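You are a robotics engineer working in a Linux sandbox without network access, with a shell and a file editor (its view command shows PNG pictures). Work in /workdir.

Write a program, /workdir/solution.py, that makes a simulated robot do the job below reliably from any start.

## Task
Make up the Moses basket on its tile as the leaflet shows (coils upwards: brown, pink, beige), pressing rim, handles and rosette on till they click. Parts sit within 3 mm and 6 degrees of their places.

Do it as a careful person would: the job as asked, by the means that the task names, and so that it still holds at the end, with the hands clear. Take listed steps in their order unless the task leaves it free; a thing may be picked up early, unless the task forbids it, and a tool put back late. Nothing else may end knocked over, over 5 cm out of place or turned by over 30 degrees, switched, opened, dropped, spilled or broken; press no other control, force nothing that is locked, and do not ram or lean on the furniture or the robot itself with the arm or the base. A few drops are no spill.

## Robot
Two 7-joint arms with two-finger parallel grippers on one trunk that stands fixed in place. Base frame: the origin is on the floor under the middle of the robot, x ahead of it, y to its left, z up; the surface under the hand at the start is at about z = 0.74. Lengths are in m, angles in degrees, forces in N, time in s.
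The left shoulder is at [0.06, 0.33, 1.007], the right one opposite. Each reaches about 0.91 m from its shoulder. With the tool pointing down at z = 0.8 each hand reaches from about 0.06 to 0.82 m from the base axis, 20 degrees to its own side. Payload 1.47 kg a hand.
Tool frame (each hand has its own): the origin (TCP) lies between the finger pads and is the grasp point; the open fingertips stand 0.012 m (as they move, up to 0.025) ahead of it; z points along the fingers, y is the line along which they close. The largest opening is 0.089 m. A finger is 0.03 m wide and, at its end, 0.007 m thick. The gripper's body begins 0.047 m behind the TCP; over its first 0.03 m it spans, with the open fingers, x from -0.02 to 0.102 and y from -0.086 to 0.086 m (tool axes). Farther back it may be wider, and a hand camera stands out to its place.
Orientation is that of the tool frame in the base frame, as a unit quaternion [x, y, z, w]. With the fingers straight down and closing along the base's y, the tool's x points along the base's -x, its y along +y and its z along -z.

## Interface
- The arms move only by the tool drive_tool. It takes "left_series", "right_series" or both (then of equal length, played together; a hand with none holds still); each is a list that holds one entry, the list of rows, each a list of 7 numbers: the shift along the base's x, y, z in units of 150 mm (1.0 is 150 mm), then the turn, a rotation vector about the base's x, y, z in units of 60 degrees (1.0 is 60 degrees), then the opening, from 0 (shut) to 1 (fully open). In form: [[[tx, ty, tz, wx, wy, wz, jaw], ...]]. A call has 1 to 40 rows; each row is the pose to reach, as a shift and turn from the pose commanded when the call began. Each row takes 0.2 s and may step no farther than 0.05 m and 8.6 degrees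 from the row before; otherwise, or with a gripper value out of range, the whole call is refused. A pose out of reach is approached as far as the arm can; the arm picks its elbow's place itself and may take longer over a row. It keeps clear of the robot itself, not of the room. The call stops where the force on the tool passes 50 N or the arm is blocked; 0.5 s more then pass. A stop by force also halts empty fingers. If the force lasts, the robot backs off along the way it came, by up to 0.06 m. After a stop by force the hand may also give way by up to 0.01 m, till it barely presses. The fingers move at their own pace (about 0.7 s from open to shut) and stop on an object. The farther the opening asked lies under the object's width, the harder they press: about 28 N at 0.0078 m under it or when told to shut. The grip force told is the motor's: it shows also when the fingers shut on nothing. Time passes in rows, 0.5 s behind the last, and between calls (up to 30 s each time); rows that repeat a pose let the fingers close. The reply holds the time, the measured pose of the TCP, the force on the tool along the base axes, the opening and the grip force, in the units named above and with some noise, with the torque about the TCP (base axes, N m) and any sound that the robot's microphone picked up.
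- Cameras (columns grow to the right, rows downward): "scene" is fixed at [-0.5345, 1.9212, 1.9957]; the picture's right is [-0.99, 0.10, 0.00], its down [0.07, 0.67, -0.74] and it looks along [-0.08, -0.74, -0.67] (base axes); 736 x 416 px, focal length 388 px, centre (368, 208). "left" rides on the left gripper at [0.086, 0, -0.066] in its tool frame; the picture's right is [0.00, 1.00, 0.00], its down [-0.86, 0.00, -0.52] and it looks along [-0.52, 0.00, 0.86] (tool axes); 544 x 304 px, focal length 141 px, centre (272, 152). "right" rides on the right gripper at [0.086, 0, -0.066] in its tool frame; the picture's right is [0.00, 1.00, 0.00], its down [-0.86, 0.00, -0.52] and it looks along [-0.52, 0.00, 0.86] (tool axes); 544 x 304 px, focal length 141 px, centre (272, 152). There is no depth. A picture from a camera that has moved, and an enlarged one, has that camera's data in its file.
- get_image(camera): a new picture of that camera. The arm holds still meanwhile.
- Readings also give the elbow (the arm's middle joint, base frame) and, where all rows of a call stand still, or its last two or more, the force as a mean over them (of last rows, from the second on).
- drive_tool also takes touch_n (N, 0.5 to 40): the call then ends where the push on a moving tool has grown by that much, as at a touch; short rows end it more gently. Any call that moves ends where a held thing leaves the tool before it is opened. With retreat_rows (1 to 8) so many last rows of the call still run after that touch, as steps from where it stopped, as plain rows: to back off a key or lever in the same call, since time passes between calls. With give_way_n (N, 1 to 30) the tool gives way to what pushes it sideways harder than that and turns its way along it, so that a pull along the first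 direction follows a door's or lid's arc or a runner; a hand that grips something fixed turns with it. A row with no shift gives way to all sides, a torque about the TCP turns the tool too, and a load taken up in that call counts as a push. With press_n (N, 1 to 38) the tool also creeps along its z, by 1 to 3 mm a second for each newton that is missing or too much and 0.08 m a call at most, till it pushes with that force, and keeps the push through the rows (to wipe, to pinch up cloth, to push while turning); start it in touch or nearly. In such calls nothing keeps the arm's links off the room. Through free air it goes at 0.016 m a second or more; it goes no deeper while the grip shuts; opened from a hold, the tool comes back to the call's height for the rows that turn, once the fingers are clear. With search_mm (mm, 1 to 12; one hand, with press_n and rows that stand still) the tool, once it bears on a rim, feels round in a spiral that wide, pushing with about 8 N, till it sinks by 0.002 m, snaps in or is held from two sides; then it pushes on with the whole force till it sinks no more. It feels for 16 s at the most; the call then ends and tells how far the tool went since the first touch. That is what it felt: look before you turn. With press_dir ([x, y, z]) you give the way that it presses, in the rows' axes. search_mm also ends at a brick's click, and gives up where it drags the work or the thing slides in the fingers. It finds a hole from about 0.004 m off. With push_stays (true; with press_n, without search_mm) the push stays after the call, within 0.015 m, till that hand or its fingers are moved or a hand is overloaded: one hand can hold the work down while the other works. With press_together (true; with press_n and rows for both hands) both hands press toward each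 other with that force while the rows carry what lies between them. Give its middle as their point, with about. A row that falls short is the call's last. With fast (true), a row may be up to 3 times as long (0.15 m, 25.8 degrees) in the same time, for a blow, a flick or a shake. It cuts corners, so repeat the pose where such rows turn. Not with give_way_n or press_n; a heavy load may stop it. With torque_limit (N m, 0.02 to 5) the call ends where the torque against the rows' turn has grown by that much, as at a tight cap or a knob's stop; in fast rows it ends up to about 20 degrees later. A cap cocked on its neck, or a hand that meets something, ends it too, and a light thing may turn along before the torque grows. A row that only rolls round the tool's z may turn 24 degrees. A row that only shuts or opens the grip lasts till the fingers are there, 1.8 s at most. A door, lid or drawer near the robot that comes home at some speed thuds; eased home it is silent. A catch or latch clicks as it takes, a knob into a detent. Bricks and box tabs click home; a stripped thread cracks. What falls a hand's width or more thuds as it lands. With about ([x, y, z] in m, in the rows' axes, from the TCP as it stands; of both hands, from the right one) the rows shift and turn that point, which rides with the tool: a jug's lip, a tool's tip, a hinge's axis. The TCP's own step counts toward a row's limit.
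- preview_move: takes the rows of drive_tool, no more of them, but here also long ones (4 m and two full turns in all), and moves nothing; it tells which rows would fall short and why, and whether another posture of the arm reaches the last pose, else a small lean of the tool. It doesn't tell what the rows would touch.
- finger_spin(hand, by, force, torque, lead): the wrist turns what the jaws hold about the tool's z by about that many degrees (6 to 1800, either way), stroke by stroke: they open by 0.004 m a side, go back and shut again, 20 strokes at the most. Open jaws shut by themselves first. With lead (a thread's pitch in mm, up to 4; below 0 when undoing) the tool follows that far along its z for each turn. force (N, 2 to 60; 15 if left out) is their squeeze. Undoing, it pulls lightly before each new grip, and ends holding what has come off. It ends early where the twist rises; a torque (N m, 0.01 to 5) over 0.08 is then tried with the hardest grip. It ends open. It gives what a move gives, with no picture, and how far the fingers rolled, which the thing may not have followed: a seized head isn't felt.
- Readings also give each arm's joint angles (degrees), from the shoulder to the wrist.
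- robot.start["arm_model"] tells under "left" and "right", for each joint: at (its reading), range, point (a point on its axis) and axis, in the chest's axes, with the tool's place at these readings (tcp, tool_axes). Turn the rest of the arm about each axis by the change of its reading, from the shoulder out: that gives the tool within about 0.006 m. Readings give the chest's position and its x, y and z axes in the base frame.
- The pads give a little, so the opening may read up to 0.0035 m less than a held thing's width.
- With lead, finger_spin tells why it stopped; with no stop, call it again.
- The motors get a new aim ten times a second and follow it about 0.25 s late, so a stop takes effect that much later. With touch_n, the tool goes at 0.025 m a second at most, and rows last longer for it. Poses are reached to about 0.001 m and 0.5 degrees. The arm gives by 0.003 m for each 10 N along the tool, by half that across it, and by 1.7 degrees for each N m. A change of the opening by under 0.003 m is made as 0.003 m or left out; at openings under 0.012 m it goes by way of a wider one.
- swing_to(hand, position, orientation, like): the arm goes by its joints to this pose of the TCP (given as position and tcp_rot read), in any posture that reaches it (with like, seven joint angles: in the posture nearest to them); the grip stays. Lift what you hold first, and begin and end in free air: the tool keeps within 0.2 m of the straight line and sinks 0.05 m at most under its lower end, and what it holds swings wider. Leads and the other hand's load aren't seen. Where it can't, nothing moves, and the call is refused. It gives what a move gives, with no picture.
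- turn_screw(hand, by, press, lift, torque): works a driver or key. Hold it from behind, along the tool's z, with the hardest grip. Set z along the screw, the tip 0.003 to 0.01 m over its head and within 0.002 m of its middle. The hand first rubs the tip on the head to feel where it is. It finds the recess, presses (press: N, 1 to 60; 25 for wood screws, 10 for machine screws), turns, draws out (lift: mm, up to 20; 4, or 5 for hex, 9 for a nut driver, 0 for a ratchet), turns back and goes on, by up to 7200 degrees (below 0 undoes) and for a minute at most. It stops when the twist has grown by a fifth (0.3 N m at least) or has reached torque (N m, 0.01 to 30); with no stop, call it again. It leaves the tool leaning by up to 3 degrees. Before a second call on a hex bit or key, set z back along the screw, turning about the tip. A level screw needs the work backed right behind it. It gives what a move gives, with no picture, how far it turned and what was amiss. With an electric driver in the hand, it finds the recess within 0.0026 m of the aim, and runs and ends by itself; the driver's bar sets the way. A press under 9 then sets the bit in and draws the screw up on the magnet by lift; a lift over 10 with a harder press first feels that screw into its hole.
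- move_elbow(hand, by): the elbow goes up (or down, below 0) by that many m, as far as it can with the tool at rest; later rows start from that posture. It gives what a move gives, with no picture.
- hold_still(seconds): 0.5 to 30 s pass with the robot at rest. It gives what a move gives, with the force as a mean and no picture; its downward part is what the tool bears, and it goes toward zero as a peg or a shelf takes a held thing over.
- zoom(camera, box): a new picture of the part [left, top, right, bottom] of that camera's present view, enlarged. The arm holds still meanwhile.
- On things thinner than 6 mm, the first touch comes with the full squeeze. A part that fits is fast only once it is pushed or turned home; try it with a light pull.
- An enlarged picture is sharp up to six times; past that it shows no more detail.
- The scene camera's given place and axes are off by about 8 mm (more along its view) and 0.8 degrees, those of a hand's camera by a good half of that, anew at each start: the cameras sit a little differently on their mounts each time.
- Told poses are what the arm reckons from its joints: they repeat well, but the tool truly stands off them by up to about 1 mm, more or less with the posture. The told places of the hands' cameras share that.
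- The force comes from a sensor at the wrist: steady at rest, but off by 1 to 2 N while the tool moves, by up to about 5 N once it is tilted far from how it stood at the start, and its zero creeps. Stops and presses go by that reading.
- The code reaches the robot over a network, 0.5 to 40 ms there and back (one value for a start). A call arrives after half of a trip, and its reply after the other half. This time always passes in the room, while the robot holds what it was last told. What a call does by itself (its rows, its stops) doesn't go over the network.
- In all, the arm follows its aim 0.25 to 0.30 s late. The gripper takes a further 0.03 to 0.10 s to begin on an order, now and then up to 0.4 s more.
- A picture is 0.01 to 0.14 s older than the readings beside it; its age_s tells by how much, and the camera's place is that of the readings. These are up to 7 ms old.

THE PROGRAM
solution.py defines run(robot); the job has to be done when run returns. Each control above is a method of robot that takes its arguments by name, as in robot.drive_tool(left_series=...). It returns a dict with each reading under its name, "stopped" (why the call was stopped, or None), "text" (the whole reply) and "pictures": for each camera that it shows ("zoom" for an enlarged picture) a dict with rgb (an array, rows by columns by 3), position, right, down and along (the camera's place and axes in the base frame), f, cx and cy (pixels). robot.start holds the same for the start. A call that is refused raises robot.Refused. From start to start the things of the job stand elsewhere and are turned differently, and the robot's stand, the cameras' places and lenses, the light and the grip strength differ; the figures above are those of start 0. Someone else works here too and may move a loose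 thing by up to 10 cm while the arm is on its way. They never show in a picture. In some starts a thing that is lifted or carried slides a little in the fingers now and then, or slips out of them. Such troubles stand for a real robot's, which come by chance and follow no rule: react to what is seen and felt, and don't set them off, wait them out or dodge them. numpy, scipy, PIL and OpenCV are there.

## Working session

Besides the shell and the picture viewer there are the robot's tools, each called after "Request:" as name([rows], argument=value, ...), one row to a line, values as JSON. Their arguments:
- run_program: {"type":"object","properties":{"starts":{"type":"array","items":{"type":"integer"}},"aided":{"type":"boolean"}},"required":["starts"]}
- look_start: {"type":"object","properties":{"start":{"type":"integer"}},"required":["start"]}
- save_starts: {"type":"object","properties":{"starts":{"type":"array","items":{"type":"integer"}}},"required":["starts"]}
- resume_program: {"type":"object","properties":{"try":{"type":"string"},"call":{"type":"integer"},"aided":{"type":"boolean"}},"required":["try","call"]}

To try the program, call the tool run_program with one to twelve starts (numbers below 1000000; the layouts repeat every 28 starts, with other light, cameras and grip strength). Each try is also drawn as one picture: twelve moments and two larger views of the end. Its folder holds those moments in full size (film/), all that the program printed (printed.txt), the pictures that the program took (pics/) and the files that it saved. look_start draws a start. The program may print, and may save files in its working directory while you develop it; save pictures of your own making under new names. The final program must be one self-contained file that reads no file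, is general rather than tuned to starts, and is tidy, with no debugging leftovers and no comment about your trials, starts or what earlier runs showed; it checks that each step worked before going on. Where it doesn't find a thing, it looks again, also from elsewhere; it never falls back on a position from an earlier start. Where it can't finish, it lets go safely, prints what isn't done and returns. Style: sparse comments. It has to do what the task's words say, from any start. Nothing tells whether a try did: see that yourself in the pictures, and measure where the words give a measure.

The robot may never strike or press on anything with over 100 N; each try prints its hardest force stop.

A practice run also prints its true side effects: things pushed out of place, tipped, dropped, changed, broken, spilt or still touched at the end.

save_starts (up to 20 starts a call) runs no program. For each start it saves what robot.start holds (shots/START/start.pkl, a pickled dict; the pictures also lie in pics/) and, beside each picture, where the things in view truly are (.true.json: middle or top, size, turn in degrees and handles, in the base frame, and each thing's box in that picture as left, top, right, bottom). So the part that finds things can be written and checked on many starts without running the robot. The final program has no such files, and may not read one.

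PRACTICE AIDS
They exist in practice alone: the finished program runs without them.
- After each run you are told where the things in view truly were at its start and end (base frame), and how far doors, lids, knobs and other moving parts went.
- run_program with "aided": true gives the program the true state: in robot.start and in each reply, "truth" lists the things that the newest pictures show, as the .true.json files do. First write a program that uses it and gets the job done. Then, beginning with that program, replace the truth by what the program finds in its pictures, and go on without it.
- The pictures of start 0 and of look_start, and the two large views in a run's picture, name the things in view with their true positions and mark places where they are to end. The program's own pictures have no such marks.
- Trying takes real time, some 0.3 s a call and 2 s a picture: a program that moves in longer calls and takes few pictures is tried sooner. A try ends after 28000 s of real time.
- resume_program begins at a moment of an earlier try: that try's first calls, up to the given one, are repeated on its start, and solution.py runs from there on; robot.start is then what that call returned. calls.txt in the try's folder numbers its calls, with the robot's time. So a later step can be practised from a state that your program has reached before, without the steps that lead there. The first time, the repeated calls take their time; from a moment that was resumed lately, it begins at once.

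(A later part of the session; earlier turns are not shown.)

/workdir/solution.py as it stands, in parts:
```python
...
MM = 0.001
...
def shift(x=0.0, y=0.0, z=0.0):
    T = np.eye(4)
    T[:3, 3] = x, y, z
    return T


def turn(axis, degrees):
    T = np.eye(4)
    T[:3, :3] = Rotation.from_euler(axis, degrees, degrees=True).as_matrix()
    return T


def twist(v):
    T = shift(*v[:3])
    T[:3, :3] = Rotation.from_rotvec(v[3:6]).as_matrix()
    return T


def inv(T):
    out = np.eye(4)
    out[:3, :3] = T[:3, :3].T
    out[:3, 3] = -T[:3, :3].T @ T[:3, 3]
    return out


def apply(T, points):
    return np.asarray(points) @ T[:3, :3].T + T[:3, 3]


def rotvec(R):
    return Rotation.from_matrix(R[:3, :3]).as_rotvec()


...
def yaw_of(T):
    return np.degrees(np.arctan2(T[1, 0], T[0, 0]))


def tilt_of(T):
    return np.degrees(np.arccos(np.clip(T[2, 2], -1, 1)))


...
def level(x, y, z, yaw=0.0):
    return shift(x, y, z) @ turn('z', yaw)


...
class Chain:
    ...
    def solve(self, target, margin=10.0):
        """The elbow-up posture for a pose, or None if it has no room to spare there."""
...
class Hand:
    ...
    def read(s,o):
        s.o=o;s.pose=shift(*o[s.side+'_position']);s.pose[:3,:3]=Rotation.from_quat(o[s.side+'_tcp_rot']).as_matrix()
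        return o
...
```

View /workdir/pics/t.png

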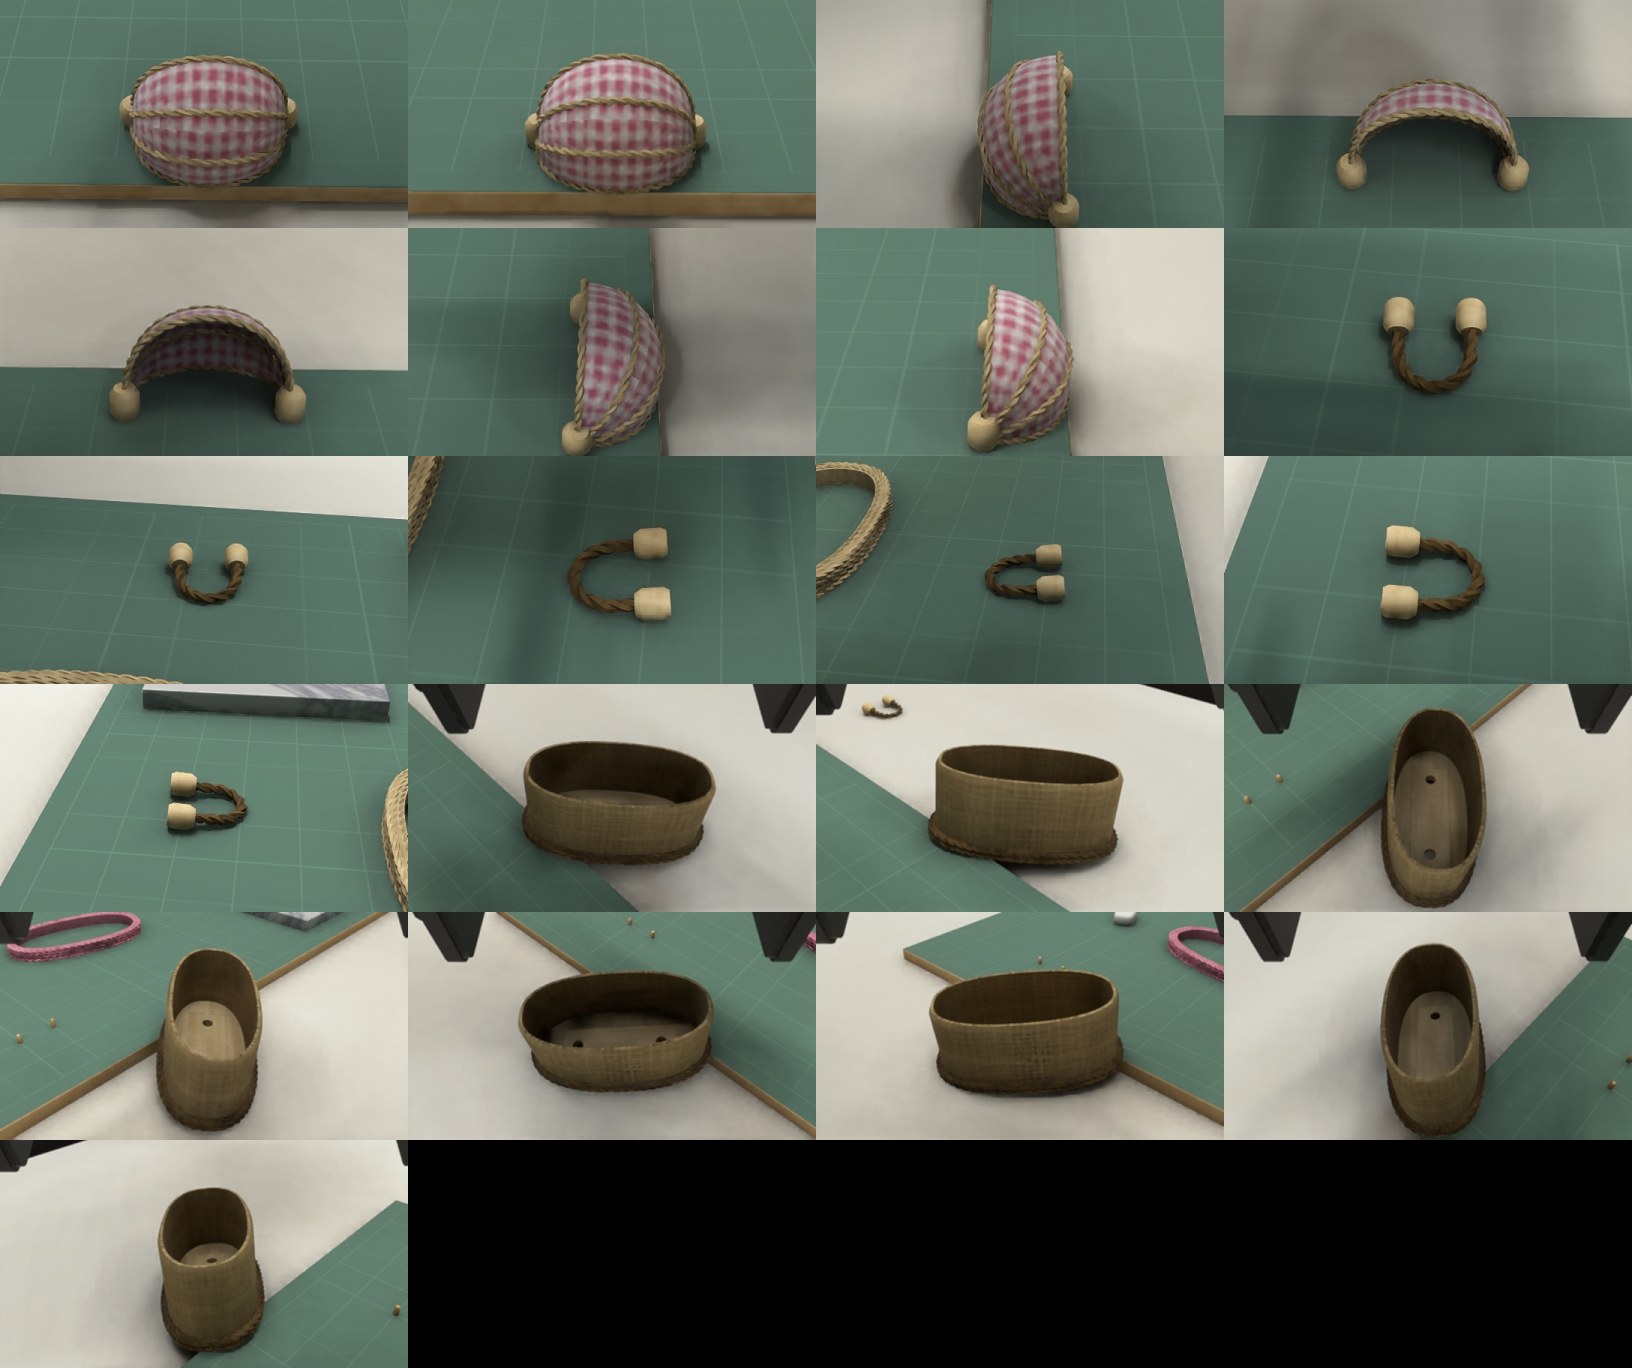

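```bash
cd /workdir
cat > src/c_shapes.py <<'E'
# ---------------------------------------------------------------- shapes (given in mm)

class Shape:
    """A mesh of coloured sheets, each a grid of points that is closed along its first axis."""

    def __init__(self, *sheets):
        points, quads, edges, colours = [], [], [], []
        for grid, colour in sheets:
            n, m = grid.shape[:2]
            index = len(points) + np.arange(n * m).reshape(n, m)
            after, before = np.roll(index, -1, 0), np.roll(index, 1, 0)
            closed = np.allclose(grid[:, 0], grid[:, -1])
            up = np.r_[1:m, 1 if closed else m - 2]
            under = np.r_[m - 2 if closed else 1, 0:m - 1]
            quads.append(np.stack([index[:, :-1], after[:, :-1], after[:, 1:], index[:, 1:]], -1))
            round_ = np.stack([index, after, index[:, up], after[:, up],
                               index[:, under], after[:, under]], -1)
            along = np.stack([a[:, s] for a in (index, after, before)
                              for s in (np.s_[:-1], np.s_[1:])], -1)
            edges += [round_[:, :m - closed], along]
            points += list(grid.reshape(-1, 3) * MM)
            colours += [colour] * (n * m)
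        self.points, self.colours = np.array(points), np.array(colours)
        self.quads = np.vstack([q.reshape(-1, 4) for q in quads])
        self.edges = np.vstack([e.reshape(-1, 6) for e in edges])
        self.low, self.high = self.points.min(0), self.points.max(0)
        self.middle = (self.low + self.high) / 2
        self.radius = np.linalg.norm(self.points - self.middle, axis=1).max()


def oval(profile, colour, power=2.0, at=(0, 0), count=48):
    """Superellipses with the half axes and heights of a profile."""
    t = np.linspace(0, 2 * np.pi, count, endpoint=False)
    c, s = np.cos(t), np.sin(t)
    r = (np.abs(c) ** power + np.abs(s) ** power) ** (-1 / power)
    return np.stack([np.stack([at[0] + a * r * c, at[1] + b * r * s, z + 0 * t], -1)
                     for a, b, z in profile], 1), colour


def turned(profile, colour, at=(0, 0), z=0.0):
    return oval([(r, r, z + h) for r, h in profile], colour, at=at, count=16)


def ring(a, b, a_in, b_in, height, power, edge, colour):
    return oval([(a_in, b_in, 0), (a - edge, b - edge, 0), (a, b, edge), (a, b, height - edge),
                 (a - edge, b - edge, height), (a_in, b_in, height), (a_in, b_in, 0)], colour, power)


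def cushion(a, b, height, power, edge, colour):
    return oval([(0, 0, 0), (a - edge, b - edge, 0), (a, b, edge), (a, b, height - edge),
                 (a - 0.3 * edge, b - 0.3 * edge, height - 0.3 * edge), (a - edge, b - edge, height),
                 (a / 2, b / 2, height), (0, 0, height)], colour, power)


def pin(at, z, r=1.5, height=6.0, tip=0.8, taper=1.5):
    return turned([(r, 0), (r, height - taper), (tip, height), (0, height)], 'wood', at, z)


def bead(at, r=4.0, height=9.0, foot=3.0, neck=2.6, low=1.2, high=1.5):
    return turned([(0, 0), (foot, 0), (r, low), (r, height - high), (neck, height), (0, height)],
                  'wood', at)


def arch(half, foot, spring, top, r):
    t = np.linspace(0, np.pi, 11)
    path = np.vstack([[half, foot], np.c_[half * np.cos(t), spring + (top - spring) * np.sin(t)],
                      [-half, foot]])
    out = np.vstack([[1, 0], np.c_[np.cos(t), np.sin(t)], [-1, 0]])
    rows = []
    for a in np.linspace(0, 2 * np.pi, 8, endpoint=False):
        xz = path + r * np.cos(a) * out
        rows.append(np.c_[xz[:, 0], np.full(len(xz), r * np.sin(a)), xz[:, 1]])
    return np.array(rows), 'brown'


def canopy(half, pivot, rise, depth, front, back, power):
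    rib = np.radians(np.linspace(back, 90, 9))
    t = np.linspace(0, np.pi, 17)
    c, s = np.cos(t), np.sin(t)
    r = (np.abs(c) ** power + np.abs(s) ** power) ** (-1 / power)
    rows = []
    for angles, less, lead in ((rib, 0.0, front), (rib[::-1], 2.0, front)):
        rows += [np.c_[lead * np.sin(a) - (depth - less) * r * s * np.cos(a), (half - less) * r * c,
                       pivot + (rise - less) * r * s * np.sin(a)] for a in angles]
    return np.array(rows), 'gingham'


def block(low, high, colour):
    (x0, y0, z0), (x1, y1, z1) = low, high
    corners = np.array([(x0, y0), (x1, y0), (x1, y1), (x0, y1)], float)
    middle = np.tile(corners.mean(0), (4, 1))
    return np.stack([np.c_[xy, np.full(4, z)] for xy, z in
                     ((middle, z0), (corners, z0), (corners, z1), (middle, z1))], 1), colour


E
cat > src/d_vision.py <<'E'
# ---------------------------------------------------------------- pictures and outlines

class Picture:
    """A hand camera's picture with the camera's corrected place."""

    def __init__(self, data, fix, opening=None):
        self.rgb = np.asarray(data['rgb']).astype(np.float32)
        self.f, self.centre = data['f'], np.array([data['cx'], data['cy']]) - 0.5
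        self.told = shift(*data['position'])
        axes = np.array([data['right'], data['down'], data['along']]).T
        self.told[:3, :3] = Rotation.from_matrix(axes).as_matrix()
        self.tool = self.told @ inv(MOUNT)
        self.camera = self.told @ fix
        self.opening = opening
        self.size = np.array(self.rgb.shape[1::-1])

    def pixels(self, local):
        return self.centre + self.f * local[..., :2] / np.maximum(local[..., 2:], 0.01)

    def project(self, points):
        return self.pixels(apply(inv(self.camera), points))

    def inside(self, uv, margin=0.0):
        return ((uv >= margin) & (uv <= self.size - 1 - margin)).all(-1)

    def sample(self, uv, image=None):
        return cv2.remap(self.rgb if image is None else image, uv.astype(np.float32), None,
                         cv2.INTER_LINEAR, borderMode=cv2.BORDER_REPLICATE)

    def finger_mask(self):
        mask = np.zeros(self.rgb.shape[:2], np.uint8)
        if self.opening is not None:
            for low, high in gripper_boxes(self.opening, self.opening, 1.2 * MM):
                uv = self.project(apply(self.tool, box_corners(low, high)))
                cv2.fillConvexPoly(mask, cv2.convexHull(np.round(uv).astype(np.int32)), 1)
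        return mask


def tone(rgb, weight=0.35):
    """Log brightness (weighted) and the two log colour ratios."""
    r, g, b = np.moveaxis(np.log(rgb + 8.0), -1, 0)
    return np.stack([weight * (r + g + b) / 3, r - g, b - g], -1)


def paint(size, polygons, depths, values):
    image = np.full(size[::-1], -1, np.int32)
    polygons = np.round(np.clip(polygons, -4000, 4000) * 8).astype(np.int32)
    for i in np.argsort(-depths):
        cv2.fillConvexPoly(image, polygons[i], int(values[i]), shift=3)
    return image


def outline(shape, pose, picture, others=(), spacing=1.0 * MM):
    """Points on a shape's visible outline: edge indices, shares along them and outward normals."""
    to_camera = inv(picture.camera)
    local = apply(to_camera @ pose, shape.points)
    uv = picture.pixels(local)
    e = shape.edges
    along = uv[e[:, 1]] - uv[e[:, 0]]
    length = np.linalg.norm(along, axis=1)
    normal = np.c_[along[:, 1], -along[:, 0]] / np.maximum(length, 1e-9)[:, None]
    middle = (uv[e[:, 0]] + uv[e[:, 1]]) / 2
    one, two = (np.sum(((uv[e[:, k]] + uv[e[:, k + 1]]) / 2 - middle) * normal, 1) for k in (2, 4))
    folds = np.flatnonzero((one * two > 0) & (length > 1e-3))
    scale = picture.f / local[:, 2].mean()
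    ends = np.cumsum(length[folds])
    steps = np.arange(0.5, ends[-1] / (spacing * scale)) * spacing * scale
    k = np.searchsorted(ends, steps)
    edge, share = folds[k], ((ends[k] - steps) / length[folds[k]])[:, None]
    normal = -normal[edge] * np.sign(one[edge])[:, None]
    point = local[e[edge, 0]] * (1 - share) + local[e[edge, 1]] * share
    where = picture.pixels(point)

    faces = np.vstack([local[shape.quads]] + [apply(to_camera @ T, s.points)[s.quads] for s, T in others])
    ids = paint(picture.size, picture.pixels(faces), faces[:, :, 2].mean(1), np.arange(len(faces)))
    outside = np.clip(np.round(where + 2.0 * normal).astype(int), 0, picture.size - 1)
    face = ids[outside[:, 1], outside[:, 0]]
    plane = np.cross(faces[face, 2] - faces[face, 0], faces[face, 3] - faces[face, 1])
    ray = np.c_[(outside - picture.centre) / picture.f, np.ones(len(face))]
    depth = np.sum(plane * faces[face].mean(1), 1) / (np.sum(plane * ray, 1) + 1e-15)
    depth = np.clip(depth, faces[face, :, 2].min(1), faces[face, :, 2].max(1))
    own = face < len(shape.quads)
    alike = own & (shape.colours[shape.quads[face * own, 0]] == shape.colours[e[edge, 0]])
    keep = (face < 0) | ((depth > point[:, 2] + 0.5 * MM) & ~alike)
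    keep &= picture.inside(where, 4) & (picture.finger_mask()[outside[:, 1], outside[:, 0]] == 0)
    return edge[keep], share[keep], normal[keep]


def find_edges(picture, where, normal, colours, reach, scale):
    """Searches along the normals for where each colour ends; gives offsets in px and strengths."""
    width = int(np.clip(round(0.8 * MM * scale), 2, 5))
    n = int(np.ceil(reach * scale)) + width + 1
    s = np.arange(-n, n + 1, dtype=float)
    tangent = normal[:, ::-1] * [1, -1]
    lines = where[:, None] + s[None, :, None] * normal[:, None]
    rgb = np.mean([picture.sample(lines + t * 0.3 * MM * scale * tangent[:, None])
                   for t in (-2, -1, 0, 1, 2)], 0)
    total = np.cumsum(np.pad(rgb, ((0, 0), (1, 0), (0, 0))), 1)
    means = (total[:, width:] - total[:, :-width]) / width
    inner, outer = means[:, :-width - 1], means[:, width + 1:]
    s = s[width:-width]
    score = np.zeros(inner.shape[:2])
    for colour in set(colours):
        mine = colours == colour
        weight = 0.6 if colour in ('wood', 'white') else 0.3
        own = np.median(tone(inner[mine, len(s) // 2 - 1], weight), 0)
        apart = [np.linalg.norm(tone(side[mine], weight) - own, axis=-1) for side in (outer, inner)]
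        score[mine] = np.minimum(apart[0], 0.6) - np.minimum(apart[1], 0.6)
    best = np.argmax(score * np.exp(-0.5 * (s / (reach * scale)) ** 2), 1)
    rows = np.arange(len(best))
    contrast = inner[rows, best] - outer[rows, best]
    slope = -np.gradient(np.einsum('nsc,nc->ns', rgb, contrast), axis=1)[:, width:-width]
    slope = np.maximum(slope, 0) ** 2 + 1e-6
    offset = s[best]
    for _ in range(3):
        w = slope * np.exp(-0.5 * ((s - offset[:, None]) / (0.6 * width)) ** 2)
        offset = (w * s).sum(1) / w.sum(1)
    return offset, score[rows, best]


def match(shape, pose, picture, reach, others=(), only=None):
    """Outline points of a shape and where the picture shows them."""
    edge, share, normal = outline(shape, pose, picture, others, min(1.0 * MM, shape.radius / 30))
    colours = shape.colours[shape.edges[edge, 0]]
    if only is not None:
        edge, share, normal, colours = (a[np.isin(colours, only)] for a in (edge, share, normal, colours))
    if len(edge) < 8:
        return None
    ends = shape.edges[edge, :2]
    points = shape.points[ends[:, 0]] * (1 - share) + shape.points[ends[:, 1]] * share
    where = picture.project(apply(pose, points))
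    scale = picture.f / apply(inv(picture.camera) @ pose, shape.middle)[2]
    offset, strength = find_edges(picture, where, normal, colours, reach, scale)
    return dict(picture=picture, points=points, normal=normal, scale=scale, ends=ends, share=share,
                seen=where + offset[:, None] * normal, weight=np.clip((strength - 0.03) / 0.15, 0, 1))


def misfit(m, pixels):
    """Distances in mm between matched outline points and their edges."""
    return np.sum((pixels - m['seen']) * m['normal'], 1) / m['scale'] / MM


def fit(shape, pose, pictures, slack, reaches=(3, 2, 1.2, 0.8, 0.8), others=(), only=None, prior=None):
    """Refines a pose on outlines. slack: expected error along (mm) and about (degrees) its axes.

    Gives the pose and the share of the outline that lies on an edge.
    """
    slack = np.r_[np.array(slack[:3]) * MM, np.radians(slack[3:])]
    prior = pose if prior is None else prior
    offset = inv(prior) @ pose
    v = np.r_[offset[:3, 3], rotvec(offset)] / slack
    for reach in reaches:
        matches = [match(shape, pose, p, reach * MM, others, only) for p in pictures]
        matches = [m for m in matches if m]
        if not matches:
            return pose, 0.0

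        def errors(v):
            T = prior @ twist(v * slack)
            return np.concatenate([misfit(m, m['picture'].project(apply(T, m['points']))) for m in matches])

        weight = np.concatenate([m['weight'] for m in matches])
        for _ in range(5):
            r = errors(v)
            J = np.stack([(errors(v + d) - r) / 1e-3 for d in 1e-3 * np.eye(6)], 1)
            w = weight / (1 + (r / (0.3 * reach)) ** 2) ** 2 / (0.6 * reach) ** 2
            v = v - np.linalg.solve(J.T @ (J * w[:, None]) + np.eye(6), J.T @ (w * r) + v)
        pose = prior @ twist(v * slack)
    return pose, float(np.mean((np.abs(errors(v)) < max(0.5, 0.6 * reach)) & (weight > 0.2)))


E
cat > x_dims.py <<'E'
exec(''.join(open(f'src/{n}.py').read() for n in('a_head','c_shapes','d_vision')))
import pickle,sys
np.set_printoptions(precision=2,suppress=True,linewidth=170)
MOUNT=shift(0.086,0,-0.066);MOUNT[:3,:3]=Rotation.from_matrix(np.array([[0,1,0],[-.8557,0,-.5174],[-.5174,0,.8557]]).T).as_matrix()
o=pickle.load(open('runs/011_start0/f.pkl','rb'));fix=pickle.load(open('fix0.pkl','rb'))
def rim(a,b,ai,bi,h,n,e,hx,hy,gx,gy,rx,r,ph,tip,tap):
    return Shape(ring(a,b,ai,bi,h,n,e,'brown'),*[pin(p,h,r,ph,tip,tap) for p in[(hx,hy),(hx,-hy),(gx,gy),(gx,-gy),(-gx,gy),(-gx,-gy),(rx,0)]])
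def lining(A,B,fh,a,b,H,n,e):
    return Shape(oval([(0,0,0),(A-1,B-1,0),(A,B,1),(A,B,fh-1),(A-1,B-1,fh),(a,b,fh),(a,b,H/2),(a,b,H-e),(a-e,b-e,H),(a-2,b-2,H),(a-2,b-2,H/2),(a-2,b-2,4),(0,0,4)],'brown',n))
def handle(hx,r,h,foot,neck,low,high,half,spring,top,rr):
    return Shape(bead((hx,0),r,h,foot,neck,low,high),bead((-hx,0),r,h,foot,neck,low,high),arch(half,h,spring,top,rr))
def hood(hy,*c):
    return Shape(bead((0,hy),*BEAD),bead((0,-hy),*BEAD),canopy(*c))
BEAD=(4,9,3,2.6,1.2,1.5)
def ros(r0,h0,r1,h1,h2,r3,h3): return Shape(turned([(0,0),(r0,0),(r0,h0),(r1,h1),(r1,h2),(r3,h3),(0,h3)],'blue'))
def at(c,yaw,h): return level(c[0],c[1],.749,yaw)
J={'beige':('right',lambda *p:Shape(ring(*p,'beige')),[51.5,28.5,45,23,9,2.5,1],level(.62,-.305,.749,-90)),
'pink':('left',lambda *p:Shape(ring(*p,'pink')),[50,27.5,45,23,9,2.5,1],level(.614,.074,.749,75)),
'brown':('right',lambda *p:Shape(ring(*p,'brown')),[49,27,45,23,9,2.5,1],None),
'rim':('right',rim,[53,29.5,45,23,8,2.5,1,-26,23.5,10,25.5,49,1.5,6,.8,1.5],level(.689,-.08,.749,-179)),
'lining':('left',lining,[47.5,25.5,3.5,44,22,39,2.5,.7],None),
'h1':('right',handle,[10,4,9,3,2.6,1.2,1.5,10,16,26,1.6],shift(.533,-.283,.752)@turn('z',96)@turn('x',97)@shift(0,0,-.014)),
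'hood':('right',hood,[23.5,24.5,8,24,25,1,-12,2.1],level(.633,-.507,.749,90)@turn('y',-4)@shift(.0105)),
'quilt':('right',lambda *p:Shape(cushion(*p,'gingham')),[23,16.5,9,4,2],level(.715,-.332,.749,136)),
'matt':('left',lambda *p:Shape(cushion(*p,'white')),[40,18,19,2.5,2],level(.73,.018,.749,96)),
'pillow':('left',lambda *p:Shape(cushion(*p,'white')),[8,12.5,10,4,2],level(.63,.17,.749,-70)),
'ros':('left',ros,[5.5,5,6,6,9.5,2,12],level(.695,.181,.749,0)),
}
def draw(shape,pose,pics,fn,ms=None):
    ims=[]
    for p in pics:
        im=cv2.resize(p.rgb[:,:,::-1].astype('u1'),None,fx=1.5,fy=1.5,interpolation=cv2.INTER_CUBIC);m=match(shape,pose,p,1*MM)
        if m:
          for u,s,w in zip(p.project(apply(pose,m['points'])),m['seen'],m['weight']):
            cv2.circle(im,tuple(np.round((u+.5)*1.5-.5).astype(int).tolist()),0,(0,255,255),-1)
            if w>.2:cv2.circle(im,tuple(np.round((s+.5)*1.5-.5).astype(int).tolist()),0,(0,0,255),-1)
        ims.append(im)
    ims+=[ims[0]*0]*(len(ims)%2)
    cv2.imwrite(fn,np.vstack([np.hstack(ims[i:i+2]) for i in range(0,len(ims),2)]))
if __name__=='__main__':
  for name in sys.argv[1:] or J:
    side,make,p0,pose=J[name];p0=np.array(p0,float);p=p0.copy()
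    pics=[Picture(d,twist(fix[side])) for d in o[name]]
    if pose is None:
        c,yaw,t,h={'brown':((.484,-.508,.75),140,12,.0045),'lining':((.446,.109,.765),-47,8,.0195)}[name]
        pose=max((fit(make(*p),shift(*c)@turn('z',a)@turn('x',t)@turn('z',yaw-a)@shift(z=-h),pics,(5,5,5,10,10,10),(4,2,1)) for a in range(0,360,60)),key=lambda r:r[1])[0]
    pose,q=fit(make(*p),pose,pics,(5,5,5,10,10,10))
    for reach in (2,1.5,1,1,.8,.8):
        sh=make(*p);ms=[m for m in(match(sh,pose,pc,reach*MM) for pc in pics) if m]
        D=np.array([(make(*(p+d)).points-sh.points)/.01 for d in .01*np.eye(len(p))])
        def res(v):
            V=sh.points+np.tensordot(v[6:6+len(p)],D,1);T=pose@twist(v[:6]*[MM,MM,MM,.01,.01,.01]);u=v[6+len(p):].reshape(-1,2)
            return np.concatenate([misfit(m,u[i]*m['scale']*MM+m['picture'].project(apply(T,V[m['ends'][:,0]]*(1-m['share'])+V[m['ends'][:,1]]*m['share'])))*np.sqrt(m['weight']) for i,m in enumerate(ms)]+[(p+v[6:6+len(p)]-p0)*.15,u.ravel()*.5])
        r=least_squares(res,np.zeros(6+len(p)+2*len(ms)),loss='cauchy',f_scale=.25*reach)
        p=p+r.x[6:6+len(p)];pose=pose@twist(r.x[:6]*[MM,MM,MM,.01,.01,.01])
    print(name,p,'pose',pose[:3,3]*1000,'%.1f %.1f'%(yaw_of(pose),tilt_of(pose)),'med %.3f'%np.median(np.abs(r.fun)),q,(make(*p).high-make(*p).low)*1000)
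    draw(make(*p),pose,pics,f'pics/d_{name}.png')
E
time python3 x_dims.py
```

```text
beige [51.36 28.53 44.74 22.77  8.1   2.4   0.25] pose [ 620.49 -304.43  750.1 ] -89.9 0.1 med 0.081 0.8178607467204844 [102.72  57.06   8.1 ]
pink [50.2  27.72 44.86 22.84  8.34  2.39  0.35] pose [614.94  74.34 748.73] 74.9 0.1 med 0.087 0.8517126148705096 [100.4   55.45   8.34]
brown [48.86 26.81 44.85 22.74  7.91  2.4   0.36] pose [ 484.72 -507.39  746.17] 139.6 11.8 med 0.070 0.7769516728624535 [97.72 53.62  7.91]
rim [ 53.07  29.66  44.75  22.77   7.16   2.41   0.44 -27.    23.41  10.03  26.05  49.32   1.53   5.01   1.58   2.04] pose [689.31 -79.33 749.85] -178.9 0.2 med 0.091 0.841931216931217 [106.13  59.32  12.17]
lining [47.38 25.31  5.75 43.99 21.99 39.31  2.42  2.41] pose [449.24 109.28 744.73] -47.2 7.8 med 0.092 0.6932195353247985 [94.75 50.63 39.31]
h1 [ 9.99  4.1   9.01  3.22  2.71  1.53  1.7   9.85 14.63 25.78  1.79] pose [ 520.22 -283.61  754.92] 95.6 98.8 med 0.109 0.802247191011236 [28.18  8.2  27.56]
hood [ 23.33  23.64   9.06  23.12  24.57   0.87 -12.31   2.07] pose [ 633.8  -495.2   750.75] 89.8 3.9 med 0.123 0.6194995685936152 [28.56 54.66 32.18]
quilt [22.85 16.38  8.67  3.68  2.  ] pose [ 715.63 -331.17  749.91] 135.7 0.6 med 0.055 0.7870074547390842 [45.7  32.76  8.67]
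matt [40.03 17.96 18.36  2.44  2.2 ] pose [730.9   18.6  749.14] 95.4 0.7 med 0.077 0.8746518105849582 [80.06 35.92 18.36]
pillow [ 7.92 12.29  3.94  3.89  2.48] pose [630.72 170.31 754.7 ] -70.1 1.3 med 0.074 0.9469302809573361 [15.83 24.57  3.94]
ros [ 6.15  8.3   6.24  8.8   8.19  1.61 11.25] pose [695.79 181.25 750.3 ] -3.2 1.1 med 0.076 0.8263403263403264 [12.49 12.49 11.25]
real	0m13.330s
user	0m21.964s
sys	0m0.248s
```

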